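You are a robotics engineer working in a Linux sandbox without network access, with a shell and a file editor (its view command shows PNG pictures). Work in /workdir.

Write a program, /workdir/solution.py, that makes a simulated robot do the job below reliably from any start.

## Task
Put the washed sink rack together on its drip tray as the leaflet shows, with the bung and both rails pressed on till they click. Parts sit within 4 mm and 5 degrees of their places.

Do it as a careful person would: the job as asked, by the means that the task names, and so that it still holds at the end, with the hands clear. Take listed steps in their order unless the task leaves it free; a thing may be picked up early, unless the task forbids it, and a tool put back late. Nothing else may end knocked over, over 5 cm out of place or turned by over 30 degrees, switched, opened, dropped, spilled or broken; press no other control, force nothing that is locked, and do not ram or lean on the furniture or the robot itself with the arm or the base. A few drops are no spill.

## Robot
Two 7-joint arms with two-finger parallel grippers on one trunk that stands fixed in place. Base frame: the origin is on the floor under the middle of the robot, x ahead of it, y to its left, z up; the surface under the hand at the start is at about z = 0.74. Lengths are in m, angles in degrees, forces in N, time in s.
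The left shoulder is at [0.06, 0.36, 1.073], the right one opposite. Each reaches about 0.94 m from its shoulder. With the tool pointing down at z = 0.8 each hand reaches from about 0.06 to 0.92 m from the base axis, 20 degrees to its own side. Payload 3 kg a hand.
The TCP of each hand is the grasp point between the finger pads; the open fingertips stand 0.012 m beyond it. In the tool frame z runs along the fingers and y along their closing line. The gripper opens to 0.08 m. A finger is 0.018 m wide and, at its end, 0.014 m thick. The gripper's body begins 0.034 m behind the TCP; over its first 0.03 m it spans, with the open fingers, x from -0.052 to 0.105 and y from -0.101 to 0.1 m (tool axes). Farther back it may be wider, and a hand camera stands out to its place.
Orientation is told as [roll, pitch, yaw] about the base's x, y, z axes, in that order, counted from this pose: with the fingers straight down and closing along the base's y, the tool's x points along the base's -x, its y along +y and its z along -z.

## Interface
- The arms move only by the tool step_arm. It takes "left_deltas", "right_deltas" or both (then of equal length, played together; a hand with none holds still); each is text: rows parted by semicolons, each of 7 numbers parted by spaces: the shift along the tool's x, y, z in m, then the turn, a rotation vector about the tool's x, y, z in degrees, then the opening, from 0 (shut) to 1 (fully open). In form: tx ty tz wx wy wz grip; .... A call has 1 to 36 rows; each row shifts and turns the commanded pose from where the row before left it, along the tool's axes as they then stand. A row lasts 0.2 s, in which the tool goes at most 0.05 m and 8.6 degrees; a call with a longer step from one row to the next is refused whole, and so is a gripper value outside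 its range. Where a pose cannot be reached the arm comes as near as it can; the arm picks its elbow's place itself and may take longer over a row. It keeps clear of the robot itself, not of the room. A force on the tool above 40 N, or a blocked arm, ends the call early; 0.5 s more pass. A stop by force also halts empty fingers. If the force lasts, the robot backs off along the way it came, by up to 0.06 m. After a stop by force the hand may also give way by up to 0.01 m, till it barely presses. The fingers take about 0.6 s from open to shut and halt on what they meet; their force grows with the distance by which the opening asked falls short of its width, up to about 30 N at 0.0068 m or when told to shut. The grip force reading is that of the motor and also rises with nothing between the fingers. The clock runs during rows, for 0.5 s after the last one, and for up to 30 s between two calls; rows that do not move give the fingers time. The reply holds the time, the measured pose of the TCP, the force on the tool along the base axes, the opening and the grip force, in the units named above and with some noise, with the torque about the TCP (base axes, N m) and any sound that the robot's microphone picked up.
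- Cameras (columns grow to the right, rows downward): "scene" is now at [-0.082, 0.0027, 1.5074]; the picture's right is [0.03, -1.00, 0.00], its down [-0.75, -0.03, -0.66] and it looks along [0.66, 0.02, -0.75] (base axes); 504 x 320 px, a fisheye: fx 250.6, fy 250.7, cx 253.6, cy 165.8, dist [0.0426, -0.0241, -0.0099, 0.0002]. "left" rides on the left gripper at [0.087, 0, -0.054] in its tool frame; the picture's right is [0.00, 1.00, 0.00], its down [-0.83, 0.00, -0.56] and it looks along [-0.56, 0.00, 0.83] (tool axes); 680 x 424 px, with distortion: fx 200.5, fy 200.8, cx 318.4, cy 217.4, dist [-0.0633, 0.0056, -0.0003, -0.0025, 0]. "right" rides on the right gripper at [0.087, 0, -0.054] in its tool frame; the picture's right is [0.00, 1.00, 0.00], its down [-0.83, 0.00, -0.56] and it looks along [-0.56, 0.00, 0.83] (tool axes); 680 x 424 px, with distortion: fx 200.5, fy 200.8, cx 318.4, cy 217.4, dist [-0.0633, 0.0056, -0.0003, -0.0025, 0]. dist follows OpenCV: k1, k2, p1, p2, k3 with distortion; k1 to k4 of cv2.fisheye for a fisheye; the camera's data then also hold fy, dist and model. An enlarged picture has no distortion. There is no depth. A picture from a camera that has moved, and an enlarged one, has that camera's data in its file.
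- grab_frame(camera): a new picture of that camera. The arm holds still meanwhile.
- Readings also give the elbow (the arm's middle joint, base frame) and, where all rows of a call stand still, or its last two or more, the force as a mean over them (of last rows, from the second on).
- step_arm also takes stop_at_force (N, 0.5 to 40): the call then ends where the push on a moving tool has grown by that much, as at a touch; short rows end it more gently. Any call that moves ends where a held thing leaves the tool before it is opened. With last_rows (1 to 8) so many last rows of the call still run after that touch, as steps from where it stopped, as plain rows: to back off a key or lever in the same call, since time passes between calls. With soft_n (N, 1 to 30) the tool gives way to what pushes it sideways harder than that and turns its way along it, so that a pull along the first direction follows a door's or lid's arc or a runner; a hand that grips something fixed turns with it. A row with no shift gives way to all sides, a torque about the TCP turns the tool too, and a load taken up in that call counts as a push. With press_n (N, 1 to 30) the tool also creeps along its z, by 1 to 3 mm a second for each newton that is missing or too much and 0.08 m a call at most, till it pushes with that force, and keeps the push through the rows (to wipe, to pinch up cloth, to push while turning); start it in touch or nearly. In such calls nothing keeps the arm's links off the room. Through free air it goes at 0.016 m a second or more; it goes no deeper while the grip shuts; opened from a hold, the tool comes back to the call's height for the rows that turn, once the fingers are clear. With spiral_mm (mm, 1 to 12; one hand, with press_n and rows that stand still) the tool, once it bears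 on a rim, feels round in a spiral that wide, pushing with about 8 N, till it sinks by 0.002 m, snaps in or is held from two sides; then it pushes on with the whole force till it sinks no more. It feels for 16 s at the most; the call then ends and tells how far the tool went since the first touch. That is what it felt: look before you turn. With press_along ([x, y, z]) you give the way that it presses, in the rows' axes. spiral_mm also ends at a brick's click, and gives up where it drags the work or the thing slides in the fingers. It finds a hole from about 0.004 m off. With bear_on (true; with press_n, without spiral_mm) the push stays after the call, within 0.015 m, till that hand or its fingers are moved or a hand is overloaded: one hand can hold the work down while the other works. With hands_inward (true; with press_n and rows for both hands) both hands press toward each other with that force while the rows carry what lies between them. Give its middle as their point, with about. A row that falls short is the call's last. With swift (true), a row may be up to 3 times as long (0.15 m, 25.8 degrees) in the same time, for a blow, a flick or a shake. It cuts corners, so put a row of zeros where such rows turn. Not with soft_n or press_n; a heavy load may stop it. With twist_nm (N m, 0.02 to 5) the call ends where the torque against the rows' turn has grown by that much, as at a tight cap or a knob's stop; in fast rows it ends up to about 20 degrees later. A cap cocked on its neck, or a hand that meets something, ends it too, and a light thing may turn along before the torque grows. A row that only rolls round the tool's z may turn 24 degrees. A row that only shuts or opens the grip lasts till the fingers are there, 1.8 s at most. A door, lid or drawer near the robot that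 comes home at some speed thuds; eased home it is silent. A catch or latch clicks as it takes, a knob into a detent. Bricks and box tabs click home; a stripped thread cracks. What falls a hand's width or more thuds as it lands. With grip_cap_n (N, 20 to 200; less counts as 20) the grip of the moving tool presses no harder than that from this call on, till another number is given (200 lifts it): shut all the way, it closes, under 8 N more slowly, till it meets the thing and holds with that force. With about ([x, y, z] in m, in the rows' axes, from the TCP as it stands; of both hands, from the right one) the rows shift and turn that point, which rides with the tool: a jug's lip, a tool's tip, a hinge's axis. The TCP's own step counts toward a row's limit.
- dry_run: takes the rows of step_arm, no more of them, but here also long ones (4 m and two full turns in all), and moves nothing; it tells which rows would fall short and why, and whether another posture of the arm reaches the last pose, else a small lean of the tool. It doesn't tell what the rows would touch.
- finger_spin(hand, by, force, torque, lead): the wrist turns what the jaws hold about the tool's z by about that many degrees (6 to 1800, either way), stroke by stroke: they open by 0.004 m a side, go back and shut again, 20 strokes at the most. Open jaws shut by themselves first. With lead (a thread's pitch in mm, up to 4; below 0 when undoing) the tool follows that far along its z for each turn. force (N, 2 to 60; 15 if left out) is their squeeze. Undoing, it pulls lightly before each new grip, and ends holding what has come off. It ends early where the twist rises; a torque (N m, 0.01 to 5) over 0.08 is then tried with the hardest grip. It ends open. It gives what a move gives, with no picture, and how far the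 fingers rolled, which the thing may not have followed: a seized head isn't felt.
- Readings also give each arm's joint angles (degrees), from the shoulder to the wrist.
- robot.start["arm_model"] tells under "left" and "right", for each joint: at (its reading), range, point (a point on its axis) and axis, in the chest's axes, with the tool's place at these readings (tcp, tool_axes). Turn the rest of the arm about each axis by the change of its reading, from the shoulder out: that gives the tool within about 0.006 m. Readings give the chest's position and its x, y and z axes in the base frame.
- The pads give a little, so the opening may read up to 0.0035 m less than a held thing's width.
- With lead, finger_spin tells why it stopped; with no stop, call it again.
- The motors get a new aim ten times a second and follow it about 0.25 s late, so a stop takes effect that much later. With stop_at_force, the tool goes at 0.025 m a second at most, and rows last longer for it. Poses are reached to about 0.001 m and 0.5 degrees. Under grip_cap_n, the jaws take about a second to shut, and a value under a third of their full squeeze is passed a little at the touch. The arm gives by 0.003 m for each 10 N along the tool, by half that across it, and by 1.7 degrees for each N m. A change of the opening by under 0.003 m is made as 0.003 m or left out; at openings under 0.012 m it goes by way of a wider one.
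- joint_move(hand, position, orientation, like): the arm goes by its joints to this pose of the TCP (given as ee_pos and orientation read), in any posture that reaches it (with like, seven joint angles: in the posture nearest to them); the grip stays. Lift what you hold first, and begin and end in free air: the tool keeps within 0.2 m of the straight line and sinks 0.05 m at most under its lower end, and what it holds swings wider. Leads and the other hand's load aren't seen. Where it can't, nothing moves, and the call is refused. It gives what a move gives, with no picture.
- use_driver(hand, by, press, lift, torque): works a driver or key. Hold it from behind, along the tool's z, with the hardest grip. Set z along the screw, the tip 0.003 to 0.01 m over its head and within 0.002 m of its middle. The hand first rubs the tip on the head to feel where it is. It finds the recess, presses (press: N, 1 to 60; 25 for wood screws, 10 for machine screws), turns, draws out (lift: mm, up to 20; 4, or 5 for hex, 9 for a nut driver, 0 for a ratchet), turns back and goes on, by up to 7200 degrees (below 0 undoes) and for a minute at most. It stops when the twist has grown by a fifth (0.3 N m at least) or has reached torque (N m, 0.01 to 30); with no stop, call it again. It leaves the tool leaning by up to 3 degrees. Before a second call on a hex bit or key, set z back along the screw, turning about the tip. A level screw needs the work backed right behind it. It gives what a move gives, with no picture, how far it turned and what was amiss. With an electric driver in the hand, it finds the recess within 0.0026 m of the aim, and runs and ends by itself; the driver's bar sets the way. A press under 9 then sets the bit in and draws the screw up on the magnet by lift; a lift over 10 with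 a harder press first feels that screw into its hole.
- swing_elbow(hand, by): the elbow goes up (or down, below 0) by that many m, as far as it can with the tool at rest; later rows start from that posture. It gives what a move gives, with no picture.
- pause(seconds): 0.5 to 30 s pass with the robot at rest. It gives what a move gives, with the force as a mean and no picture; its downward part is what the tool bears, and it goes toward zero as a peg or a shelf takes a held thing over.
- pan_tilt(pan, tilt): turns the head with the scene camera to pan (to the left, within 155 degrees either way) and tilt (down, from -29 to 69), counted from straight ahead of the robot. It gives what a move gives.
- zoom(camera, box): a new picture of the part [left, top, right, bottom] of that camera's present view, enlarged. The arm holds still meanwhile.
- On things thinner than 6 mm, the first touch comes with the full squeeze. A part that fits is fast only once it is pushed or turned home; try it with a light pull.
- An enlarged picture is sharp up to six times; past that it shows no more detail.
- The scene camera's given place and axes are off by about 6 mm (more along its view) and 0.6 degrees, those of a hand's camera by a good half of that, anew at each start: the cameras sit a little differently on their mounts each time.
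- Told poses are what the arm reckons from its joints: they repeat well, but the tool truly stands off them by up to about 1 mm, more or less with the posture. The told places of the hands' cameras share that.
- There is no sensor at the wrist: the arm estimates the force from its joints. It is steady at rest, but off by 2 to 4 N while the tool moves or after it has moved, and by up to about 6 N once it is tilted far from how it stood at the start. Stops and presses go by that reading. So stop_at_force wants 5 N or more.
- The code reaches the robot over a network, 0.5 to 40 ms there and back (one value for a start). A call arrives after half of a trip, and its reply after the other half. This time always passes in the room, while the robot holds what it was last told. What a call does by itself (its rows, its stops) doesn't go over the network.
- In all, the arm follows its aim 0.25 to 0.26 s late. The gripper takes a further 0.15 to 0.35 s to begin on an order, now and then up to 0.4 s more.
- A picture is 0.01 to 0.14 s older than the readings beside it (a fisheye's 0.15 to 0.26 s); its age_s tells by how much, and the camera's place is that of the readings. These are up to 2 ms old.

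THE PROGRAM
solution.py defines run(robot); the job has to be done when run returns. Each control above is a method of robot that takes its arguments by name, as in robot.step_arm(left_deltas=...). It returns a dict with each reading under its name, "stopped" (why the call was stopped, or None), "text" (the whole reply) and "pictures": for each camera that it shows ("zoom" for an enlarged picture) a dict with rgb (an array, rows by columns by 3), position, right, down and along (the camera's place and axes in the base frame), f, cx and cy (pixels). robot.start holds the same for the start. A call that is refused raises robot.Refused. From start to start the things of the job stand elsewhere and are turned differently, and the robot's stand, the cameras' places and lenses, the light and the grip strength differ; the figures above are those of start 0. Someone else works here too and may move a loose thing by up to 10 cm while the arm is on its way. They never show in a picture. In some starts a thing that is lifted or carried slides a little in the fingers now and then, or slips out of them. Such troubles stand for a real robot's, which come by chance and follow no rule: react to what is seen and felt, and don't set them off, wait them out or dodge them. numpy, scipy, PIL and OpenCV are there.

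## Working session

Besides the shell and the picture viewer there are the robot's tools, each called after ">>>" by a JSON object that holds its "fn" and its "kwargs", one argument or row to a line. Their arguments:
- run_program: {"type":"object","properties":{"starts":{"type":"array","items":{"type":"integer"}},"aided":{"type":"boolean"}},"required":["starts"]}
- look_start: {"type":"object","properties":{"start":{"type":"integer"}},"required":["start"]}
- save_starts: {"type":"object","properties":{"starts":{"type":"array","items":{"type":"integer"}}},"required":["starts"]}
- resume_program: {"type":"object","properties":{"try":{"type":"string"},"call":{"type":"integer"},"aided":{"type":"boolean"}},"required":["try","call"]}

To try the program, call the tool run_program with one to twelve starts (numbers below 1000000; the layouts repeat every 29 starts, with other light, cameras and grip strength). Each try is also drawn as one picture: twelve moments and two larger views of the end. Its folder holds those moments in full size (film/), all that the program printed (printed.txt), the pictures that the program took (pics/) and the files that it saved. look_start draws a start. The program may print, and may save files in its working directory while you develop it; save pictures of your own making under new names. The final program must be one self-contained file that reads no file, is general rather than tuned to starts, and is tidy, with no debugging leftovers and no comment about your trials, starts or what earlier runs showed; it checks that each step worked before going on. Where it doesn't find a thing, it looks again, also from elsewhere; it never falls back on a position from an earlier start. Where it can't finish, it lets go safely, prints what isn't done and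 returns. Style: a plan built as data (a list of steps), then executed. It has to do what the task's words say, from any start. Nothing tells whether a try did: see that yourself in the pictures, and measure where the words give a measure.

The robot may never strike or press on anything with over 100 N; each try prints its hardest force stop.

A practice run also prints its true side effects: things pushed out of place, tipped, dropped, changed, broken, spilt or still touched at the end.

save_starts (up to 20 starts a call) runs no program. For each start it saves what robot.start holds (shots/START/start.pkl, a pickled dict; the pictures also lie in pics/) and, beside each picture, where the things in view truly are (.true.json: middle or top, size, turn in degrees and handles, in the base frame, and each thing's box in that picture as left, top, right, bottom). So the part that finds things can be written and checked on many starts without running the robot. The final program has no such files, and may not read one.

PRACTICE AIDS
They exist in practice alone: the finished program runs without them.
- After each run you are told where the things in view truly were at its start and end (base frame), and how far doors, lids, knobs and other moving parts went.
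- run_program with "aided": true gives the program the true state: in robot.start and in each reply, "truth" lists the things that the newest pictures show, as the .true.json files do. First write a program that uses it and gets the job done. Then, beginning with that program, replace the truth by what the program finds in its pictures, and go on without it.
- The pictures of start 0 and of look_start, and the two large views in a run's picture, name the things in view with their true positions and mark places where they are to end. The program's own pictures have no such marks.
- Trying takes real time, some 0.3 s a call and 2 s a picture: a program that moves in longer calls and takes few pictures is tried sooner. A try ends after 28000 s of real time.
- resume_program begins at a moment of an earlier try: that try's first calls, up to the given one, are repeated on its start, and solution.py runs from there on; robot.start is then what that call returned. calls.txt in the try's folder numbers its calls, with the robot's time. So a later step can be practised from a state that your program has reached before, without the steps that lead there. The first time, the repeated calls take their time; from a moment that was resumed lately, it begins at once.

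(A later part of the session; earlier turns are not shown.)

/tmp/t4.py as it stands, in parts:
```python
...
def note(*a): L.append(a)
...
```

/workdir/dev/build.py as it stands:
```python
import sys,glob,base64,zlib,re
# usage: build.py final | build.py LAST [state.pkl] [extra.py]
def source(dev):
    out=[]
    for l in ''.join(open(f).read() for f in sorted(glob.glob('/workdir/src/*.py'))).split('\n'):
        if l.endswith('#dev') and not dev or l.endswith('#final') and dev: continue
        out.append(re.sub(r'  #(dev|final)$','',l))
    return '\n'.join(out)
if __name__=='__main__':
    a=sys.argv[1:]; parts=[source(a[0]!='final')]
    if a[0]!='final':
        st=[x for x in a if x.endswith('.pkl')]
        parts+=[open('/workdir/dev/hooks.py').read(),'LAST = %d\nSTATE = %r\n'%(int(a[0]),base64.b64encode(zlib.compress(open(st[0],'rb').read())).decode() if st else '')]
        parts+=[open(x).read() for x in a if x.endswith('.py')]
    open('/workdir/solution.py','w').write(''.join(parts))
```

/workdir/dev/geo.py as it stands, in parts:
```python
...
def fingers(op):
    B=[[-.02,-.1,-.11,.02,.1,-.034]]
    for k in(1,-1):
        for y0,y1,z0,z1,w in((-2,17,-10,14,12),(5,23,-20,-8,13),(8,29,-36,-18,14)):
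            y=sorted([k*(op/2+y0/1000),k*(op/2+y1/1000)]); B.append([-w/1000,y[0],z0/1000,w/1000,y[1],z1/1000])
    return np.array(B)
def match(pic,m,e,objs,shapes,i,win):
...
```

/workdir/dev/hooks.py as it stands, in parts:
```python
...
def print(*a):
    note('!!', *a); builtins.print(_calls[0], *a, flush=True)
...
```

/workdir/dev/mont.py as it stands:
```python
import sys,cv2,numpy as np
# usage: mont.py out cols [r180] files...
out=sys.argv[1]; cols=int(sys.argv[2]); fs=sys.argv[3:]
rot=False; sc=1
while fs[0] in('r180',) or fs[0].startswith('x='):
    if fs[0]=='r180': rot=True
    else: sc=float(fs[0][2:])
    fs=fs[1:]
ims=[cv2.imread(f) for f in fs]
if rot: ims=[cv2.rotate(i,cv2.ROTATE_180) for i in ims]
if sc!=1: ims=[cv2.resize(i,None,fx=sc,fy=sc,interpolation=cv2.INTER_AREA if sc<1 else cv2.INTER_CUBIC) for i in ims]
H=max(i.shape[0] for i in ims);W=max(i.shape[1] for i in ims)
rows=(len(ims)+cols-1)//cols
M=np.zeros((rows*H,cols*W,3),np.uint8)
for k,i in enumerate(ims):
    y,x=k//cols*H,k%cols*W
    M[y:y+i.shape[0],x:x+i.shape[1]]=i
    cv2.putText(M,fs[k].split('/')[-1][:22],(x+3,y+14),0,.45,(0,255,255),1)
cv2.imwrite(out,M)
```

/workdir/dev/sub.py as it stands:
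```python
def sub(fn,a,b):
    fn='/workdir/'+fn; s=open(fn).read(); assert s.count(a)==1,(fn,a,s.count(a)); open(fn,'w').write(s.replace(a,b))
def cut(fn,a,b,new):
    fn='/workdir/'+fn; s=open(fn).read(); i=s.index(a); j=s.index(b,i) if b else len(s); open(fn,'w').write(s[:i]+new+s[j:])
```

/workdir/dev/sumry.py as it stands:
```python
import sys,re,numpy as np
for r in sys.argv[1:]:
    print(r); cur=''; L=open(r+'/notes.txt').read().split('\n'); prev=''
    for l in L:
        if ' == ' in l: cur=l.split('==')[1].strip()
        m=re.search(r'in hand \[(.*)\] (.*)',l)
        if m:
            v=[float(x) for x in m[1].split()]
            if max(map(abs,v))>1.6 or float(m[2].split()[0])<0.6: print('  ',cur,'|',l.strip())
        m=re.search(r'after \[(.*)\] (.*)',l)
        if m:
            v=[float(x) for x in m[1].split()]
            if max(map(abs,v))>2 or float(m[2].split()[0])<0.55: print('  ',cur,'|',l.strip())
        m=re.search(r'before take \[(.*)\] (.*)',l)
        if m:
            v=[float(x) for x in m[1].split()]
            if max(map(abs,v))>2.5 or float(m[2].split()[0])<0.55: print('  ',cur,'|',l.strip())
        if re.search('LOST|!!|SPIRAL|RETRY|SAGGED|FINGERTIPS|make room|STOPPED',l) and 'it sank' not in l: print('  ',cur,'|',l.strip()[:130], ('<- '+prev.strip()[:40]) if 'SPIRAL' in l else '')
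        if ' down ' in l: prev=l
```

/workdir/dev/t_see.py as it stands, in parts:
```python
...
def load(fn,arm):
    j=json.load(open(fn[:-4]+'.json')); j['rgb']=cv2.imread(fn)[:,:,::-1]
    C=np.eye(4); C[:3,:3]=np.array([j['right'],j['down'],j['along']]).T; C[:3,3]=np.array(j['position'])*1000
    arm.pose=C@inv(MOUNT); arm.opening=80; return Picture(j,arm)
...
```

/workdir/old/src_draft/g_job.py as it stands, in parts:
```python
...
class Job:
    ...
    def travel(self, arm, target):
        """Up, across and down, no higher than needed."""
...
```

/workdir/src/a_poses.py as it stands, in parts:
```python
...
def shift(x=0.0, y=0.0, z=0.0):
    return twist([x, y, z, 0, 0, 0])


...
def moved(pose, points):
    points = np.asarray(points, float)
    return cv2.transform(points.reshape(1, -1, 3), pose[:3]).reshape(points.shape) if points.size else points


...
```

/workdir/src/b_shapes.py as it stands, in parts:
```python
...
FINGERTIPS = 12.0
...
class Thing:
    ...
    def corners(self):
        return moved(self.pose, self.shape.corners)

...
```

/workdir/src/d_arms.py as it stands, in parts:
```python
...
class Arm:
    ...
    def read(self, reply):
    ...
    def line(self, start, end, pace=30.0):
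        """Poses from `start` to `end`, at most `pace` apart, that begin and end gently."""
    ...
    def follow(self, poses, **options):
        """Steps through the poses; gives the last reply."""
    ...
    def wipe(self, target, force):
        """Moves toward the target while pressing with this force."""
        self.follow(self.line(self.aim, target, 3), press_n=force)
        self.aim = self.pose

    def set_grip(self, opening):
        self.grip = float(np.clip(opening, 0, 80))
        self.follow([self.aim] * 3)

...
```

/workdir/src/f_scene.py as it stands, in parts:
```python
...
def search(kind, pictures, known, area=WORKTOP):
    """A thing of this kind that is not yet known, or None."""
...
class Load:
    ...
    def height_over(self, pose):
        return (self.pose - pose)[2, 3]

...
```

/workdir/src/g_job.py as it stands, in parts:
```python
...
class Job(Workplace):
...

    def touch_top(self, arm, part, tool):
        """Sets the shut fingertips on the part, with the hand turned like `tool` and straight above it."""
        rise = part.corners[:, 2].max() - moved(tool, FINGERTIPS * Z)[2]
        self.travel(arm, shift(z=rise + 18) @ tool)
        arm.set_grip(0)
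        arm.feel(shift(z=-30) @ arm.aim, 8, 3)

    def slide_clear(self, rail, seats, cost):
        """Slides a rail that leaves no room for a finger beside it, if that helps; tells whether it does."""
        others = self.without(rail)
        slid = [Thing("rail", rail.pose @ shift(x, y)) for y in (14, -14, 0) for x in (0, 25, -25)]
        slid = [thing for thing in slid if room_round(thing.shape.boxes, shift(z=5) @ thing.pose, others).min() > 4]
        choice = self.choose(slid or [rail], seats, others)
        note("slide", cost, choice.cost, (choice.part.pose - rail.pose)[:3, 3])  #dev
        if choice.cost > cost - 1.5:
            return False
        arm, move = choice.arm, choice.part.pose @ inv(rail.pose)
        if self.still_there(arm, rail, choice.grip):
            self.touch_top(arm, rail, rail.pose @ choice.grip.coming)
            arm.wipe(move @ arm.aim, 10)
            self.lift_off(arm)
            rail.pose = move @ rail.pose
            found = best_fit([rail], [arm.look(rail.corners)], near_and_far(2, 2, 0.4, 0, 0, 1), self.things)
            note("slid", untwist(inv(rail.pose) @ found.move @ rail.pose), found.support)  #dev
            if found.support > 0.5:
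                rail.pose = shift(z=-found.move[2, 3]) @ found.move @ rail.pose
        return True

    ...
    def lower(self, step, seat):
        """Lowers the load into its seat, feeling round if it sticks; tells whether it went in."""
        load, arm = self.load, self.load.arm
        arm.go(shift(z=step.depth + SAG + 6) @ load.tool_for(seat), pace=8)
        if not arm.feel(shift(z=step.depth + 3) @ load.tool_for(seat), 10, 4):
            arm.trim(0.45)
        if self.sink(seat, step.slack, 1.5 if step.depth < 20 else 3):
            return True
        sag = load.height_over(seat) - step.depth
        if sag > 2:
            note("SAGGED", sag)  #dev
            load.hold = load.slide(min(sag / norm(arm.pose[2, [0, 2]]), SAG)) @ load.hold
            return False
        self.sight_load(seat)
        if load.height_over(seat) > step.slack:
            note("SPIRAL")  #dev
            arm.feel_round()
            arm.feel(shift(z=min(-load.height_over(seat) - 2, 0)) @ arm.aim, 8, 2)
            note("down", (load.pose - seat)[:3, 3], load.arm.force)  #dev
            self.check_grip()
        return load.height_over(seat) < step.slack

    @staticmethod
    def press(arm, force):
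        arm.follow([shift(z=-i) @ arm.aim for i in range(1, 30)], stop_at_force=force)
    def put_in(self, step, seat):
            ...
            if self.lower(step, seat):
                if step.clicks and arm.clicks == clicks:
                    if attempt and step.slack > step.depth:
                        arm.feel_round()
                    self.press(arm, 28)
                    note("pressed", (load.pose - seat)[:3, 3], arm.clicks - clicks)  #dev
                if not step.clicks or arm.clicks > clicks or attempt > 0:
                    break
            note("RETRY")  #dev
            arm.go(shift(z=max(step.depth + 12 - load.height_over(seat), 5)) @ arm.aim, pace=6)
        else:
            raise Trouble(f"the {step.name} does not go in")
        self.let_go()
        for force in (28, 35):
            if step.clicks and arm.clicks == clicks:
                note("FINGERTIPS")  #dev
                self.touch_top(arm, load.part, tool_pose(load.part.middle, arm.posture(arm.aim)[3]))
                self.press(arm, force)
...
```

```bash
cd /workdir && cat > dev/slides.py <<'E'
import sys,re
for r in sys.argv[1:]:
    print(r); out=''
    for l in open(r+'/notes.txt'):
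        l=re.sub(r' +',' ',l.strip()).replace('[ ','[').replace(' ]',']'); w=l.split(' ',1)[1] if ' ' in l else ''
        if w.startswith('=='): print(out); out=l.split()[0]+' '+w[3:]+':'
        elif w.startswith('SLID'): out+=' <%.0f,%.1f>'%tuple(map(float,w.split()[-2:]))
        elif w.startswith('in hand'): v=re.search(r'\[(.*)\] (\S+)',w); x=[float(a) for a in v[1].split()]; out+=' h(%g %g %g|%s)'%(x[0],x[2],x[4],v[2][1:])
        elif w.startswith('second'): v=re.search(r'\[(.*)\] (\S+)',w); x=[float(a) for a in v[1].split()]; out+=' 2(%g %g %g|%s~%s)'%(x[0],x[2],x[4],v[2][1:],w.split()[-1])
        elif w.startswith('down'): out+=' d%.0f'%float(re.search(r'\[(.*?)\]',w)[1].split()[2])
        elif re.match('SPIRAL|RETRY|SAGGED|FINGERTIPS|LOST|!!',w): out+=' '+w.split()[0][:4]
    print(out)
E
python3 dev/slides.py runs/042_*; grep -n "40 N\|force" runs/042_start73/notes.txt | head -5
```

```text
runs/042_start58

22 bung: <4,0.0> h(0.2 3.6 -0.1|.76) d7
44 right end: <8,-1.2> h(-0.3 7.4 -1.2|.94) d0
66 left end: <11,0.8> h(0.2 10.5 0.4|.69) d1 <8,0.3> h(-1.6 7.2 0.3|.89) d0 <6,0.0> h(0.3 4 -1.4|.91) d2
129 rod 1: <4,-0.0> h(0.1 0 -0|.76) d4 d4 h(0 -0 -0|.72) SPIR d4 RETR h(-0.2 0 -0|.77) d4 d4 h(0.2 -0 0|.7) SPIR d3
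164 rod 2: <2,0.9> h(0.4 0 -0|.76) d1
184 rod 3: <3,-1.0> h(0.4 0 -0|.69) d3
204 rod 4: <2,-0.8> h(-0.3 0 -0|.88) d2
224 rod 5: <4,-1.7> h(-1.4 7.6 1.7|.79) d2
244 rod 6: <3,-0.0> h(-1.5 0 -0|.83) d3
264 rod 7: <3,0.4> h(-0.5 -0 0|.75) d3
284 left rail: <3,1.8> h(0.3 2 1.6|.86) d1
305 right rail: <2,1.0> h(0.1 1.2 0.8|.77) d11 d11 h(-0.1 0.1 0|.93) SPIR d11 RETR h(0 -0 0.2|.85) d11 d11 h(-0.1 0.1 0.1|.92) SPIR d1
344 left hoop: <5,0.4> h(3.5 6.4 -0.4|.86) 2(3 4.6 0.2|.63~2.4) d-0 <9,0.7> h(2.8 7.6 -1.1|.78) 2(1 9.4 0.3|.69~3.39) d-1
398 right hoop: <5,-0.0> h(3.5 5.3 -1.1|.79) 2(3 4.4 -0.3|.59~1.75) d14 d13 h(0 0 -0|.94) SPIR d8 RETR h(-1.6 -0.3 -0.8|.93) 2(2.9 4.3 -4.6|.67~3.82) d-1
438 holder: <9,0.4> h(1.2 8.6 -0.3|.81) d0
458 divider: <9,-1.5> h(1.2 8.4 -0.9|.66) d1 !!
runs/042_start61

22 bung: <5,0.0> h(-0.2 4.8 -0.3|.81) d7
45 right end: <12,-0.9> h(1.8 11.8 -0.9|.84) d0
65 left end: <9,-1.3> h(2.3 8.2 -1.3|.89) d0 <6,0.2> h(0.3 5.8 0|.95) d0
105 rod 1: h(1.5 -0 0|.83) d-0
125 rod 2: <2,-1.6> h(-0.5 -0 -0|.71) d1
146 rod 3: h(-0 -0.1 0.1|.65) d0
166 rod 4: h(0.3 -0.1 0.1|.76) d-0
186 rod 5: <4,1.0> h(-0.5 -0 0.1|.66) d3 d3 h(0.4 6.5 3|.87)
208 rod 6: !! LOST <4,-0.3> h(0.1 6.8 1.8|.74) d2
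254 rod 7: <3,1.8> h(0.2 -0 0.1|.8) d11 d3
276 left rail: <1,1.8> h(0.3 0.1 0.8|.84) d2
297 right rail: <1,-0.8> !! LOST h(0 0.1 0.1|.93) h(0.1 -0.7 -0|.77) d2
355 left hoop: h(0.2 0.1 0.2|.81) 2(-0.1 0.7 0.1|.64~0.75) d-0 <5,-0.4> h(0.8 6.2 -1.4|.68) 2(0.5 5.2 -0.6|.65~1.64) d-0
408 right hoop: <11,1.6> h(1.1 10.8 1.1|.69) d1 <7,-0.3> h(0.4 0.1 0.2|.71) 2(4.3 6.3 -0.1|.68~7.61) d-1
452 holder: <9,-0.5> h(0.8 7.8 -1.3|.76) d1
472 divider: <6,1.5> h(-0.8 7.3 0.7|.68) d-2 !!
runs/042_start64

22 bung: <5,-0.0> h(0.1 4.6 -0.3|.87) d7
44 right end: <7,-0.3> h(1 5.7 -0.4|.92) d0
64 left end: <13,0.6> h(-3 11.4 0.6|.9) d0 h(0.6 -1.1 0.1|.94) d1
107 rod 1: <5,0.3> h(1.2 -0 -0|.69) d4 d4 h(-0.8 0 -0|.73) SPIR d4 RETR h(0 -0 -0|.82) d3 d3 h(0.1 -0 -0|.79) SPIR d3
146 rod 2: h(0.6 -0 0|.69) d-0
166 rod 3: h(0.8 -0 0|.73) d-1
186 rod 4: <1,-0.1> h(0.2 -0 0|.78) d0
206 rod 5: <6,-2.1> h(-0.2 -0 0|.5) d4 d4 h(-0.7 0 -0|.61) SPIR d4 RETR h(-0.2 0 0|.62) d4 d4 h(0.2 0 -0|.64) SPIR d3 RETR h(-0.1 -0 0|.6) d3 d3 h(0.1 0 0|.72) SPIR d3
256 rod 6: <2,2.0> h(0.6 -0 0|.84) d1
277 rod 7: <2,-0.5> h(1 0 0|.87) d1
299 left rail: <2,1.5> h(0.6 0.2 1.3|.81) d10 d10 h(0.1 -0.1 -0.2|.86) SPIR d1
324 right rail: <3,1.6> h(0.8 1.4 1.2|.78) d2
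356 left hoop: h(0.1 -0.1 0.2|.9) 2(-0.1 0.5 -0.1|.7~0.85) d-0 <9,-0.1> h(0.2 7.7 0.1|.65) 2(-0.1 8.7 -0.2|.68~1.35) d0
406 right hoop: <9,-2.4> h(1.2 7.1 -1.8|.81) 2(0.9 9.3 -2.6|.65~3.02) d-1
433 holder: h(-0.1 -0.6 -0.7|.86) d0
453 divider: h(0.2 -0.3 0.1|.73) d1 !!
runs/042_start73

22 bung: <6,0.0> h(0.1 5.3 -0.3|.8) d7
44 right end: h(0 -1 -0|.88) d0
64 left end: h(0.2 -0.4 0.3|.91) d-0 <5,-0.3> h(0 3.5 -0.9|.91) d1
104 rod 1: <4,4.4> h(0.1 -0 0.1|.86) d3 d3 h(-0.6 0 -0|.72)
127 rod 2: <4,-0.8> h(-0.9 0 -0|.63) d2
149 rod 3: h(0 -0 0|.88) d0
169 rod 4: <2,1.9> h(0.8 -0 0.1|.89) d2
190 rod 5: <4,-0.3> h(0.9 -0 0|.66) d3 d3
211 rod 6: <2,1.0> h(-0.2 -0 0|.8) d2
231 rod 7: <3,0.7> h(-0.1 -0 0|.87) d3
251 left rail: h(0.2 -0.5 0.5|.86) d1
272 right rail: <1,1.2> h(0.4 0.5 0.9|.86) d2
303 left hoop: <12,0.8> h(4.9 7.5 0.4|.78) 2(3.2 12 0.8|.66~5.12) d-0 <8,1.9> h(1.2 8.2 2.3|.82) 2(1.9 7.9 1.7|.66~1.18) d-1
354 right hoop: <7,-0.4> h(2.1 6.9 -0|.87) 2(1.8 7.3 -0.4|.7~1.04) d0
379 holder: <11,-0.6> h(1 10.3 -1.3|.83) d-0
399 divider: h(-0.1 -0.8 0.1|.68) d1 !!
243:279 STOPPED stopped in row 8 (left hand): the force on the tool passed its limit at 40 N (the readings are from after the stop); the commanded pose is now the measured one
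```

```bash
cd /workdir && awk '$1>=272 && $1<=300' runs/042_start73/notes.txt | grep -v ' sees ' | cut -c1-150; awk '$1>=276 && $1<=284' runs/042_start73/track.txt | cut -c1-180;  awk '$1>=305 && $1<=340' runs/042_start58/notes.txt | grep -v ' sees ' | cut -c1-130; grep -h "force on the tool passed" runs/0{24,25,27,40}*/notes.txt | wc -l
```

```text
272 rack [1.9 0.4 0.5] -0.29 [778.1  98.9] 0.63 217
272 after [-0.7 -0.5  0.1  0.   0.   0.4] 0.87 184
272 == right rail
272 slide 3.31 1.14 [ -3.7 -28.4  -0. ]
279 STOPPED stopped in row 8 (left hand): the force on the tool passed its limit at 40 N (the readings are from after the stop); the commanded pose is
282 slid [10.8 -7.6  0.4  0.  -0.  -0.1] 0.96
282 take rail left 2.1 [-30.  -0.  18.] [-68.4   0.    0.   -0. ] [-180.4   -0.     0.     0. ]
287 before take [ 0.3 -0.3  0.2  0.   0.  -0. ] 0.92 190
287 SLID ON PURPOSE 1.29 1.2
290 gripped 23.0 [ 0.2 -0.1  0.8  0.   0.2  0.1] [0.3 1.1 0.6]
293 in hand [ 0.4  0.1  0.5 -0.   0.9 -0. ] 0.86 96
293 rack [ 1.5 -0.9  0.2] 0.1 [779.5  98.1] 0.74 310
293 base [ 0.3 -0.1 -0. ] 0.02 0.83 90
298 down [ 0.3 -0.5  1.8] [-0.8  1.7  5.4]
299    heard: snap
299 pressed [ 1.1 -0.9  0.7] 1
276 left [   7.5  -11.8 -160.9] [-0.4  0.1 -0. ] [-0.1 -0.1 -0.1] 80.1 [ 0.6  0.7 -0.1] {} False
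277 left [0. 0. 0.] [-0.5  0.2 -0. ] [-0.1 -0.1 -0.1] 0.0 [ 0.7  0.8 -0.1] {} False
278 left [  0.   0. -30.] [-0.3 -0.  12.5] [-0.1 -0.1 -0.1] 0.0 [0.8 1.  0. ] {'stop_at_force': 8} True
279 left [ -3.7 -28.4  -0. ] [ 3.7 12.8 -0.2] [ 0.1 -0.2 -0.2] 10.1 [0.2 1.7 1.4] {'press_n': 10} True
280 left [ 0.  0. 40.] [-0.6  0.8 -0.7] [-0.1 -0.1  0. ] 0.0 [ 0.4  0.3 -1.5] {} False
281 left [0. 0. 0.] [-0.6  0.8 -0.8] [-0.1 -0.1  0. ] 50.1 [ 0.4  0.2 -1.5] {} False
283 left [ -8.4  12.1 138.6] [-0.7  0.9 -0.4] [ 0.  -0.3 -0. ] 80.1 [ 0.2 -0.6  0.5] {} False
305 rack [0.8 0.  0.9] -0.09 [773.9  97.4] 0.63 266
305 after [-0.4 -0.   0.1  0.  -0.  -0.2] 0.85 228
305 == right rail
305 take rail left 2.6 [10.   0.8 18. ] [-80.5   0.7  -3.9   0. ] [ 0.4 -0.   0.   0. ]
311 before take [ 0.7 -0.1  0.9 -0.  -0.  -0. ] 0.93 228
311 SLID ON PURPOSE 1.63 0.98
314 gripped 23.0 [ 0.2  0.1  0.1  0.2 -0.2  0.3] [ 0.3 -0.4  1.5]
317 in hand [ 0.1  0.3  1.2 -0.1  0.8 -0.1] 0.77 178
317 rack [ 0.7 -0.3  1. ] 0.22 [774.3  97.1] 0.63 476
317 base [ 0.1 -0.3 -0.1] 0.06 0.72 114
322 down [ 1.  -0.2 10.6] [ 0.8 -1.1  1.7]
323 down [ 0.7  0.6 10.6] [ 1.3 -1.   2. ]
324 in hand [-0.1  0.   0.1 -0.   0.  -0.1] 0.93 180
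324 SPIRAL
326 down [ 1.  -5.6 10.6] [ 1.6 -0.8  3.1]
326 RETRY
330 in hand [ 0.   0.1 -0.  -0.   0.2  0. ] 0.85 182
330 rack [2.  0.1 0.7] 0.2 [776.   97.1] 0.68 584
330 base [ 0.1 -0.1  0.1] 0.05 0.74 111
335 down [ 0.5  0.7 10.7] [-0.3  0.1  0.6]
336 down [ 0.3  0.3 10.6] [ 0.1 -0.8 -0.6]
337 in hand [-0.1  0.   0.1  0.   0.1  0.1] 0.92 182
337 SPIRAL
338 STOPPED stopped in row 2 (left hand): it sank and bears again, or is held from two sides; the commanded pose is now the measur
339 down [ 4.3 -0.7  1.4] [0.4 0.3 5.6]
340    heard: snap
340 pressed [ 5.8 -0.7  0.2] 1
0
```

```bash
cd /workdir && grep -H "'press_n': 10}" runs/*/track.txt | cut -c1-170; grep -A1 -E '^(277|278|279) ' runs/042_start73/replies.txt | cut -c1-700
```

```text
runs/038_start12/track.txt:302 left [-14.1 -24.9  -0. ] [ 1.7 -0.4 -0.1] [-0.1 -0.1  0.2] 0.0 [2.1 2.1 9.6] {'press_n': 10} False
runs/040_start70/track.txt:296 left [-14.2 -24.9  -0. ] [ 2.7  0.9 -0.3] [ 0.1 -0.2 -0.2] 0.0 [ 0.2  2.4 10.2] {'press_n': 10} False
runs/040_start73/track.txt:352 left [-22.3  18.    0. ] [ 1.6 -1.3 -0. ] [-0.2 -0.3 -0.2] 0.0 [ 3.  -2.7 10.1] {'press_n': 10} False
runs/040_start75/track.txt:300 left [-17.9  22.4   0. ] [  3.3  -6.5 -18.2] [ 0.1 -0.2 -0.2] 0.0 [ 3.9 -5.3 13.1] {'press_n': 10} False
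runs/042_start64/track.txt:330 left [ 5.6 24.4  0. ] [ 1.3 -2.2  0.1] [-0.2 -0.3  0.1] 0.0 [ 0.2 -5.7  9.6] {'press_n': 10} False
runs/042_start73/track.txt:279 left [ -3.7 -28.4  -0. ] [ 3.7 12.8 -0.2] [ 0.1 -0.2 -0.2] 10.1 [0.2 1.7 1.4] {'press_n': 10} True
277 step_arm {'left_deltas': '3 rows'}
   t: 541.7 left_ee_pos: [0.6002, -0.0269, 0.784] left_orientation: [0.1, -0.1, -68.3] left_force: [0.7, 0.8, -0.2] left_mean force: [0.74, 0.78, -0.13] left_moment: [-0.12, 0.14, -0.08] left_opening: 0.0 left_grip_force: 29.6 left_joint angles: [35.4, 43.4, 0.2, 99.2, -0.3, 37.2, -32.5] left_elbow: [0.2861, 0.199, 1.246] right_ee_pos: [0.4793, -0.4691, 1.0198] right_orientation: [0.3, 0.0, 0.0] right_force: [0.0, -0.9, -1.5] right_mean force: [-0.01, -0.83, -1.5] right_moment: [0.19, 0.15, -0.11] right_opening: 0.0288 right_grip_force: 0.1 right_joint angles: [8.4, -17.2, -22.7, 144.0, -8.0, 52.3, -8.4] right_elbow: [0.0441, -0.3949, 1.397] left joints allow a turn about the tool's z of: [2
278 step_arm {'left_deltas': '12 rows', 'stop_at_force': 8}
   t: 544.1 left_ee_pos: [0.6004, -0.0271, 0.7665] left_orientation: [0.1, -0.1, -68.3] left_force: [0.8, 1.0, 0.0] left_moment: [-0.09, 0.1, 0.01] left_opening: 0.0 left_grip_force: 29.2 left_joint angles: [35.3, 45.6, 0.3, 98.3, -0.5, 36.0, -32.4] left_elbow: [0.291, 0.196, 1.2351] right_ee_pos: [0.4793, -0.4691, 1.0198] right_orientation: [0.3, 0.0, 0.0] right_force: [0.0, -0.8, -1.5] right_moment: [0.15, 0.1, -0.06] right_opening: 0.0288 right_grip_force: 0.0 right_joint angles: [8.4, -17.2, -22.7, 144.0, -8.0, 52.3, -8.4] right_elbow: [0.0441, -0.3949, 1.397] left joints allow a turn about the tool's z of: [200.0, -180.0] chest position: [0.0, -0.0001, 1.0729] chest axes: [[1.0, 0.0, 0.
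279 step_arm {'left_deltas': '12 rows', 'press_n': 10}
   t: 546.2 left_ee_pos: [0.6007, -0.0427, 0.7663] left_orientation: [0.2, 0.0, -68.4] left_force: [0.2, 1.7, 1.4] left_moment: [-0.13, 0.33, 0.04] left_opening: 0.0101 left_grip_force: 0.1 left_joint angles: [36.4, 46.9, 0.4, 95.8, -0.8, 37.2, -31.1] left_elbow: [0.291, 0.1889, 1.2292] right_ee_pos: [0.4793, -0.469, 1.0198] right_orientation: [0.3, 0.0, 0.0] right_force: [0.6, -0.6, -1.3] right_moment: [0.1, 0.18, -0.06] right_opening: 0.0288 right_grip_force: 0.1 right_joint angles: [8.4, -17.2, -22.7, 144.0, -8.0, 52.3, -8.4] right_elbow: [0.0441, -0.3949, 1.397] left joints allow a turn about the tool's z of: [200.0, -180.0] chest position: [0.0, -0.0001, 1.0729] chest axes: [[1.0, 0.0, 
```

```bash
cd /workdir && cat > /tmp/e.py <<'E'
exec(open('/workdir/dev/sub.py').read())
cut('src/g_job.py','    def touch_top(','    def slide_clear(','''    def poise_over(self, arm, part, tool):
        """Brings the shut fingertips just over the part, with the hand turned like `tool` and straight above it."""
        rise = part.corners[:, 2].max() - moved(tool, FINGERTIPS * Z)[2]
        arm.set_grip(0)
        self.travel(arm, shift(z=rise + 7) @ tool)

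''')
s=open('src/g_job.py').read().replace('self.touch_top(','self.poise_over('); open('src/g_job.py','w').write(s)
sub('src/d_arms.py','''        """Moves toward the target while pressing with this force."""
        self.follow(self.line(self.aim, target, 3), press_n=force)
''','''        """Creeps down until it presses with this force, and keeps pressing on the way to the target."""
        self.follow([self.aim] * 9 + self.line(self.aim, target, 3), press_n=force)
''')
sub('src/g_job.py','''        return load.height_over(seat) < step.slack

    @staticmethod
    def press(''','''        # A part that sinks no further when more than half way in has slid in the fingers and is home.
        return load.height_over(seat) < (step.slack if step.clicks else max(step.slack, min(step.depth / 2 + 1, 8)))

    @staticmethod
    def press(''')
E
python3 /tmp/e.py; python3 dev/mont.py /tmp/m.png 2 runs/042_start58/o_317.jpg runs/042_start58/o_324h.jpg runs/042_start58/o_330.jpg runs/040_start58/o_301.jpg; for k in 024 025 027 040 042; do echo $k $(python3 dev/sumry.py runs/${k}_* | grep SPIRAL | awk '{print ($1=="rod"||$2=="|")?$1:$2}' | sort | uniq -c); done
```

```text
024 1 hoop 7 rod
025
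027 1 hoop 1 rod
040 1 divider 5 hoop 1 rod
042 1 hoop 3 rail 7 rod
```

View /tmp/m.png

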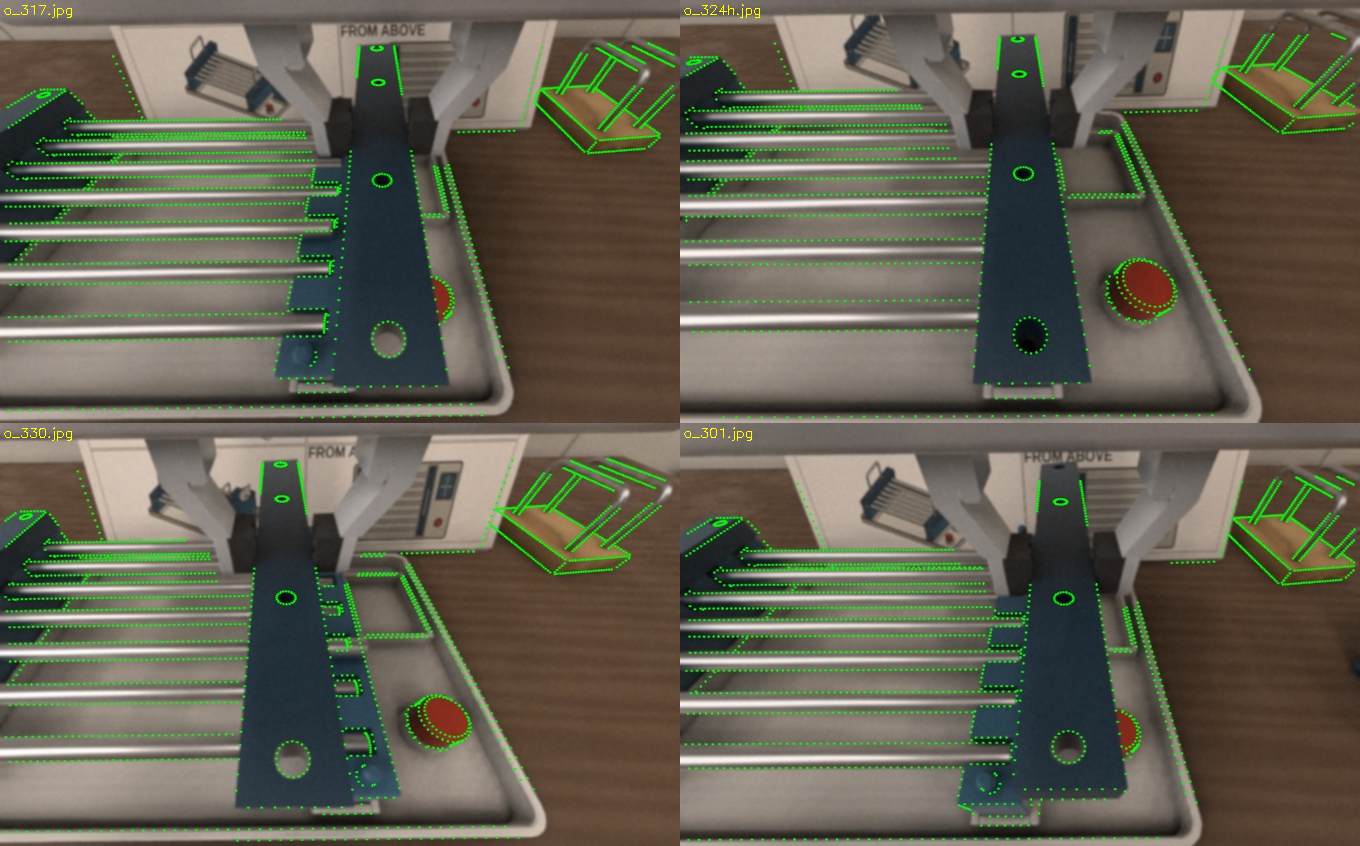

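```bash
cd /workdir && cat > /tmp/e.py <<'E'
exec(open('/workdir/dev/sub.py').read())
sub('src/g_job.py','''        # A part that sinks no further when more than half way in has slid in the fingers and is home.
        return load.height_over(seat) < (step.slack if step.clicks else max(step.slack, min(step.depth / 2 + 1, 8)))
''','''        return load.height_over(seat) < step.slack
''')
sub('src/g_job.py','''            note("RETRY")  #dev
''','''            elif attempt and not step.clicks and load.height_over(seat) < 6.5:
                # It stops a little short each time, so it is home and has slid in the fingers.
                break
            note("RETRY")  #dev
''')
E
python3 /tmp/e.py; python3 dev/build.py 16
```

```text
(no output)
```

>>> {"fn": "run_program", "kwargs": {
  "starts": [75,73,59,62,63,65]
}}

```text
start 75: the program ran to its end; ended at 913 s after 438 calls; force stops 0; side effects: none; picture: runs/043_start75/film.png
truly, at the start (base frame, m): rack end middle [0.781, -0.128, 0.77], turned -88.0 degrees; rack end middle [0.764, -0.178, 0.77], turned 94.0 degrees; rack rod middle [0.619, 0.476, 0.759], turned 180.0 degrees; rack rod middle [0.651, 0.476, 0.759], turned 180.0 degrees; rack rod middle [0.683, 0.475, 0.759], turned 180.0 degrees; rack rod middle [0.715, 0.475, 0.759], turned 180.0 degrees; rack rod middle [0.747, 0.475, 0.759], turned 180.0 degrees; rack rod middle [0.779, 0.475, 0.759], turned 180.0 degrees; rack rod middle [0.811, 0.474, 0.759], turned 180.0 degrees; plate hoop middle [0.891, -0.284, 0.778], turned -73.0 degrees; plate hoop middle [0.902, -0.323, 0.778], turned -73.0 degrees; chopstick holder middle [0.643, -0.259, 0.785], turned -106.0 degrees; cross divider middle [0.734, -0.286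, 0.792], turned -82.0 degrees; drain bung middle [0.604, -0.15, 0.752], turned -98.0 degrees; clamp rail middle [0.613, 0.227, 0.747], turned 9.0 degrees; clamp rail middle [0.606, -0.006, 0.747], turned -15.0 degrees
truly, at the end (base frame, m): rack end middle [0.777, 0.019, 0.774], turned -90.0 degrees; rack end middle [0.777, 0.249, 0.774], turned 90.0 degrees; rack rod middle [0.855, 0.133, 0.788], turned 0.0 degrees; rack rod middle [0.83, 0.133, 0.788], turned 0.0 degrees; rack rod middle [0.804, 0.134, 0.788], turned 0.0 degrees; rack rod middle [0.778, 0.134, 0.788], turned 0.0 degrees; rack rod middle [0.752, 0.134, 0.788], turned 0.0 degrees; rack rod middle [0.726, 0.134, 0.788], turned 0.0 degrees; rack rod middle [0.7, 0.134, 0.788], turned 0.0 degrees; plate hoop middle [0.777, 0.249, 0.828], turned -90.0 degrees; plate hoop middle [0.777, 0.019, 0.828], turned -90.0 degrees; chopstick holder middle [0.822, -0.038, 0.789], turned -90.0 degrees; cross divider middle [0.822, -0.038, 0.8], turned -90.0 degrees; drain bung middle [0.717, -0.038, 0.76], turned 2.0 degrees; clamp rail middle [0.777, 0.019, 0.801], turned -90.0 degrees; clamp rail middle [0.777, 0.249, 0.801], turned 90.0 degrees
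75 left end: the right arm was stopped: stopped in row 5 (right hand): the held thing left the tool; the commanded pose is now the measured one
438 real 1100 placed 16

start 73: the program ran to its end; ended at 828 s after 419 calls; force stops 0; side effects: none; picture: runs/043_start73/film.png
truly, at the start (base frame, m): rack end middle [0.78, -0.136, 0.77], turned -89.0 degrees; rack end middle [0.827, -0.183, 0.77], turned 90.0 degrees; rack rod middle [0.702, 0.488, 0.759], turned 160.0 degrees; rack rod middle [0.732, 0.477, 0.759], turned 160.0 degrees; rack rod middle [0.762, 0.466, 0.759], turned 160.0 degrees; rack rod middle [0.792, 0.456, 0.759], turned 160.0 degrees; rack rod middle [0.822, 0.445, 0.759], turned 160.0 degrees; rack rod middle [0.853, 0.434, 0.759], turned 160.0 degrees; rack rod middle [0.883, 0.423, 0.759], turned 160.0 degrees; plate hoop middle [0.881, -0.295, 0.778], turned -83.0 degrees; plate hoop middle [0.886, -0.335, 0.778], turned -83.0 degrees; chopstick holder middle [0.661, -0.238, 0.785], turned -82.0 degrees; cross divider middle [0.705, -0.323, 0.792], turned -93.0 degrees; drain bung middle [0.569, -0.186, 0.752], turned -83.0 degrees; clamp rail middle [0.571, 0.222, 0.747], turned 10.0 degrees; clamp rail middle [0.597, -0.018, 0.747], turned 22.0 degrees
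truly, at the end (base frame, m): rack end middle [0.776, 0.016, 0.774], turned -90.0 degrees; rack end middle [0.777, 0.246, 0.774], turned 90.0 degrees; rack rod middle [0.854, 0.13, 0.788], turned 0.0 degrees; rack rod middle [0.829, 0.13, 0.788], turned 0.0 degrees; rack rod middle [0.803, 0.13, 0.788], turned 0.0 degrees; rack rod middle [0.777, 0.13, 0.788], turned 0.0 degrees; rack rod middle [0.751, 0.13, 0.788], turned 0.0 degrees; rack rod middle [0.725, 0.131, 0.788], turned 0.0 degrees; rack rod middle [0.698, 0.131, 0.788], turned 0.0 degrees; plate hoop middle [0.777, 0.246, 0.828], turned -90.0 degrees; plate hoop middle [0.776, 0.015, 0.828], turned -90.0 degrees; chopstick holder middle [0.822, -0.041, 0.789], turned -90.0 degrees; cross divider middle [0.822, -0.041, 0.8], turned 90.0 degrees; drain bung middle [0.717, -0.041, 0.76], turned -102.0 degrees; clamp rail middle [0.777, 0.246, 0.801], turned 90.0 degrees; clamp rail middle [0.776, 0.016, 0.801], turned 90.0 degrees
419 real 1001 placed 16

start 59: the program ran to its end; ended at 789 s after 411 calls; force stops 0; side effects: none; picture: runs/043_start59/film.png
truly, at the start (base frame, m): rack end middle [0.819, -0.124, 0.77], turned -83.0 degrees; rack end middle [0.777, -0.189, 0.77], turned 94.0 degrees; rack rod middle [0.715, 0.458, 0.759], turned -176.0 degrees; rack rod middle [0.746, 0.46, 0.759], turned -176.0 degrees; rack rod middle [0.778, 0.463, 0.759], turned -176.0 degrees; rack rod middle [0.81, 0.465, 0.759], turned -176.0 degrees; rack rod middle [0.842, 0.467, 0.759], turned -176.0 degrees; rack rod middle [0.874, 0.47, 0.759], turned -176.0 degrees; rack rod middle [0.906, 0.472, 0.759], turned -176.0 degrees; plate hoop middle [0.841, -0.303, 0.778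], turned -87.0 degrees; plate hoop middle [0.843, -0.343, 0.778], turned -87.0 degrees; chopstick holder middle [0.593, -0.251, 0.785], turned -113.0 degrees; cross divider middle [0.585, -0.34, 0.792], turned -66.0 degrees; drain bung middle [0.711, -0.242, 0.752], turned -98.0 degrees; clamp rail middle [0.613, 0.265, 0.747], turned 0.0 degrees; clamp rail middle [0.557, 0.019, 0.747], turned -10.0 degrees
truly, at the end (base frame, m): rack end middle [0.773, 0.017, 0.774], turned -89.0 degrees; rack end middle [0.771, 0.247, 0.774], turned 91.0 degrees; rack rod middle [0.85, 0.132, 0.788], turned 1.0 degrees; rack rod middle [0.825, 0.132, 0.788], turned 1.0 degrees; rack rod middle [0.799, 0.132, 0.788], turned 1.0 degrees; rack rod middle [0.772, 0.132, 0.788], turned 1.0 degrees; rack rod middle [0.747, 0.132, 0.788], turned 1.0 degrees; rack rod middle [0.72, 0.131, 0.788], turned 1.0 degrees; rack rod middle [0.695, 0.131, 0.788], turned 1.0 degrees; plate hoop middle [0.772, 0.247, 0.828], turned -90.0 degrees; plate hoop middle [0.773, 0.018, 0.828], turned -89.0 degrees; chopstick holder middle [0.819, -0.04, 0.789], turned -89.0 degrees; cross divider middle [0.82, -0.04, 0.8], turned -89.0 degrees; drain bung middle [0.714, -0.041, 0.76], turned -67.0 degrees; clamp rail middle [0.773, 0.017, 0.801], turned 90.0 degrees; clamp rail middle [0.771, 0.247, 0.801], turned 90.0 degrees
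411 real 960 placed 16

start 62: the program ran to its end; ended at 1019 s after 486 calls; force stops 0; side effects: none; picture: runs/043_start62/film.png
truly, at the start (base frame, m): rack end middle [0.841, -0.12, 0.77], turned -97.0 degrees; rack end middle [0.796, -0.179, 0.77], turned 90.0 degrees; rack rod middle [0.705, 0.442, 0.759], turned -170.0 degrees; rack rod middle [0.737, 0.447, 0.759], turned -170.0 degrees; rack rod middle [0.769, 0.452, 0.759], turned -170.0 degrees; rack rod middle [0.8, 0.458, 0.759], turned -170.0 degrees; rack rod middle [0.832, 0.463, 0.759], turned -170.0 degrees; rack rod middle [0.863, 0.469, 0.759], turned -170.0 degrees; rack rod middle [0.895, 0.474, 0.759], turned -170.0 degrees; plate hoop middle [0.834, -0.296, 0.778], turned -92.0 degrees; plate hoop middle [0.833, -0.336, 0.778], turned -92.0 degrees; chopstick holder middle [0.594, -0.269, 0.785], turned -116.0 degrees; cross divider middle [0.652, -0.363, 0.792], turned -83.0 degrees; drain bung middle [0.755, -0.232, 0.752], turned -56.0 degrees; clamp rail middle [0.561, 0.219, 0.747], turned 3.0 degrees; clamp rail middle [0.575, -0.015, 0.747], turned 12.0 degrees
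truly, at the end (base frame, m): rack end middle [0.776, 0.018, 0.774], turned -90.0 degrees; rack end middle [0.775, 0.248, 0.774], turned 90.0 degrees; rack rod middle [0.853, 0.133, 0.788], turned 0.0 degrees; rack rod middle [0.828, 0.134, 0.788], turned 0.0 degrees; rack rod middle [0.802, 0.133, 0.788], turned 0.0 degrees; rack rod middle [0.776, 0.133, 0.788], turned 0.0 degrees; rack rod middle [0.75, 0.133, 0.788], turned 0.0 degrees; rack rod middle [0.723, 0.133, 0.788], turned 0.0 degrees; rack rod middle [0.698, 0.133, 0.788], turned -180.0 degrees; plate hoop middle [0.776, 0.018, 0.828], turned -90.0 degrees; plate hoop middle [0.776, 0.249, 0.828], turned -90.0 degrees; chopstick holder middle [0.821, -0.039, 0.789], turned -90.0 degrees; cross divider middle [0.688, -0.124, 0.759], turned -98.0 degrees; drain bung middle [0.716, -0.038, 0.76], turned -46.0 degrees; clamp rail middle [0.775, 0.248, 0.801], turned 90.0 degrees; clamp rail middle [0.776, 0.018, 0.801], turned -90.0 degrees
274 right rail: the left arm was stopped: stopped in row 8 (left hand): the held thing left the tool; the commanded pose is now the measured one
421 divider: the right arm was stopped: stopped in row 21 (right hand): the held thing left the tool; the commanded pose is now the measured one
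447 divider: no hand can get at the divider
460 divider: no hand can get at the divider
473 divider: no hand can get at the divider
486 divider: no hand can get at the divider
486 Traceback (most recent call last):
  File "solution.py", line 2125, in run
    _dump(job, i); note('==', PLAN[i].name); job.do(PLAN[i])
                                             ~~~~~~^^^^^^^^^
  File "solution.py", line 2045, in do
    raise Trouble(f"the {step.name} failed {TRIES} times")
<run_path>.Trouble: the divider failed 5 times

486 real 1236 placed 15

start 63: the program ran to its end; ended at 874 s after 434 calls; force stops 0; side effects: none; picture: runs/043_start63/film.png
truly, at the start (base frame, m): rack end middle [0.8, -0.13, 0.77], turned -100.0 degrees; rack end middle [0.783, -0.192, 0.77], turned 87.0 degrees; rack rod middle [0.709, 0.509, 0.759], turned 160.0 degrees; rack rod middle [0.739, 0.498, 0.759], turned 160.0 degrees; rack rod middle [0.769, 0.487, 0.759], turned 160.0 degrees; rack rod middle [0.799, 0.476, 0.759], turned 160.0 degrees; rack rod middle [0.829, 0.465, 0.759], turned 160.0 degrees; rack rod middle [0.86, 0.455, 0.759], turned 160.0 degrees; rack rod middle [0.89, 0.444, 0.759], turned 160.0 degrees; plate hoop middle [0.828, -0.284, 0.778], turned -110.0 degrees; plate hoop middle [0.814, -0.322, 0.778], turned -110.0 degrees; chopstick holder middle [0.647, -0.266, 0.785], turned -91.0 degrees; cross divider middle [0.648, -0.361, 0.792], turned -73.0 degrees; drain bung middle [0.613, -0.189, 0.752], turned -98.0 degrees; clamp rail middle [0.542, 0.132, 0.747], turned 2.0 degrees; clamp rail middle [0.6, -0.042, 0.747], turned 2.0 degrees
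truly, at the end (base frame, m): rack end middle [0.775, 0.018, 0.774], turned -90.0 degrees; rack end middle [0.774, 0.248, 0.774], turned 90.0 degrees; rack rod middle [0.853, 0.132, 0.788], turned 1.0 degrees; rack rod middle [0.827, 0.133, 0.788], turned 0.0 degrees; rack rod middle [0.801, 0.133, 0.788], turned 0.0 degrees; rack rod middle [0.775, 0.133, 0.788], turned 0.0 degrees; rack rod middle [0.749, 0.132, 0.788], turned 0.0 degrees; rack rod middle [0.723, 0.132, 0.788], turned 0.0 degrees; rack rod middle [0.697, 0.132, 0.788], turned 0.0 degrees; plate hoop middle [0.776, 0.018, 0.828], turned -90.0 degrees; plate hoop middle [0.775, 0.248, 0.828], turned -90.0 degrees; chopstick holder middle [0.821, -0.039, 0.789], turned -89.0 degrees; cross divider middle [0.821, -0.039, 0.8], turned -90.0 degrees; drain bung middle [0.716, -0.039, 0.76], turned 33.0 degrees; clamp rail middle [0.775, 0.018, 0.801], turned -90.0 degrees; clamp rail middle [0.774, 0.248, 0.801], turned 90.0 degrees
236 rod 7: the left arm was stopped: stopped in row 6 (left hand): the held thing left the tool; the commanded pose is now the measured one
434 real 1047 placed 16

start 65: the program ran to its end; ended at 867 s after 425 calls; force stops 0; side effects: none; picture: runs/043_start65/film.png
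truly, at the start (base frame, m): rack end middle [0.751, -0.122, 0.77], turned -95.0 degrees; rack end middle [0.793, -0.185, 0.77], turned 96.0 degrees; rack rod middle [0.693, 0.48, 0.759], turned 179.0 degrees; rack rod middle [0.725, 0.479, 0.759], turned 179.0 degrees; rack rod middle [0.757, 0.479, 0.759], turned 179.0 degrees; rack rod middle [0.789, 0.478, 0.759], turned 179.0 degrees; rack rod middle [0.821, 0.477, 0.759], turned 179.0 degrees; rack rod middle [0.853, 0.477, 0.759], turned 179.0 degrees; rack rod middle [0.885, 0.476, 0.759], turned 179.0 degrees; plate hoop middle [0.86, -0.298, 0.778], turned -103.0 degrees; plate hoop middle [0.851, -0.337, 0.778], turned -103.0 degrees; chopstick holder middle [0.729, -0.259, 0.785], turned -87.0 degrees; cross divider middle [0.608, -0.303, 0.792], turned -108.0 degrees; drain bung middle [0.647, -0.229, 0.752], turned -69.0 degrees; clamp rail middle [0.587, 0.231, 0.747], turned 16.0 degrees; clamp rail middle [0.581, -0.019, 0.747], turned -15.0 degrees
truly, at the end (base frame, m): rack end middle [0.776, 0.02, 0.774], turned -90.0 degrees; rack end middle [0.777, 0.25, 0.774], turned 90.0 degrees; rack rod middle [0.854, 0.135, 0.788], turned 0.0 degrees; rack rod middle [0.829, 0.135, 0.788], turned 0.0 degrees; rack rod middle [0.803, 0.135, 0.788], turned 0.0 degrees; rack rod middle [0.776, 0.135, 0.788], turned 0.0 degrees; rack rod middle [0.75, 0.135, 0.788], turned 0.0 degrees; rack rod middle [0.724, 0.134, 0.788], turned 0.0 degrees; rack rod middle [0.698, 0.135, 0.788], turned 0.0 degrees; plate hoop middle [0.775, 0.02, 0.828], turned -90.0 degrees; plate hoop middle [0.777, 0.25, 0.828], turned 90.0 degrees; chopstick holder middle [0.821, -0.037, 0.789], turned -90.0 degrees; cross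 divider middle [0.82, -0.036, 0.8], turned 91.0 degrees; drain bung middle [0.716, -0.037, 0.76], turned -91.0 degrees; clamp rail middle [0.776, 0.02, 0.801], turned 90.0 degrees; clamp rail middle [0.777, 0.25, 0.801], turned 90.0 degrees
425 real 1051 placed 16
```

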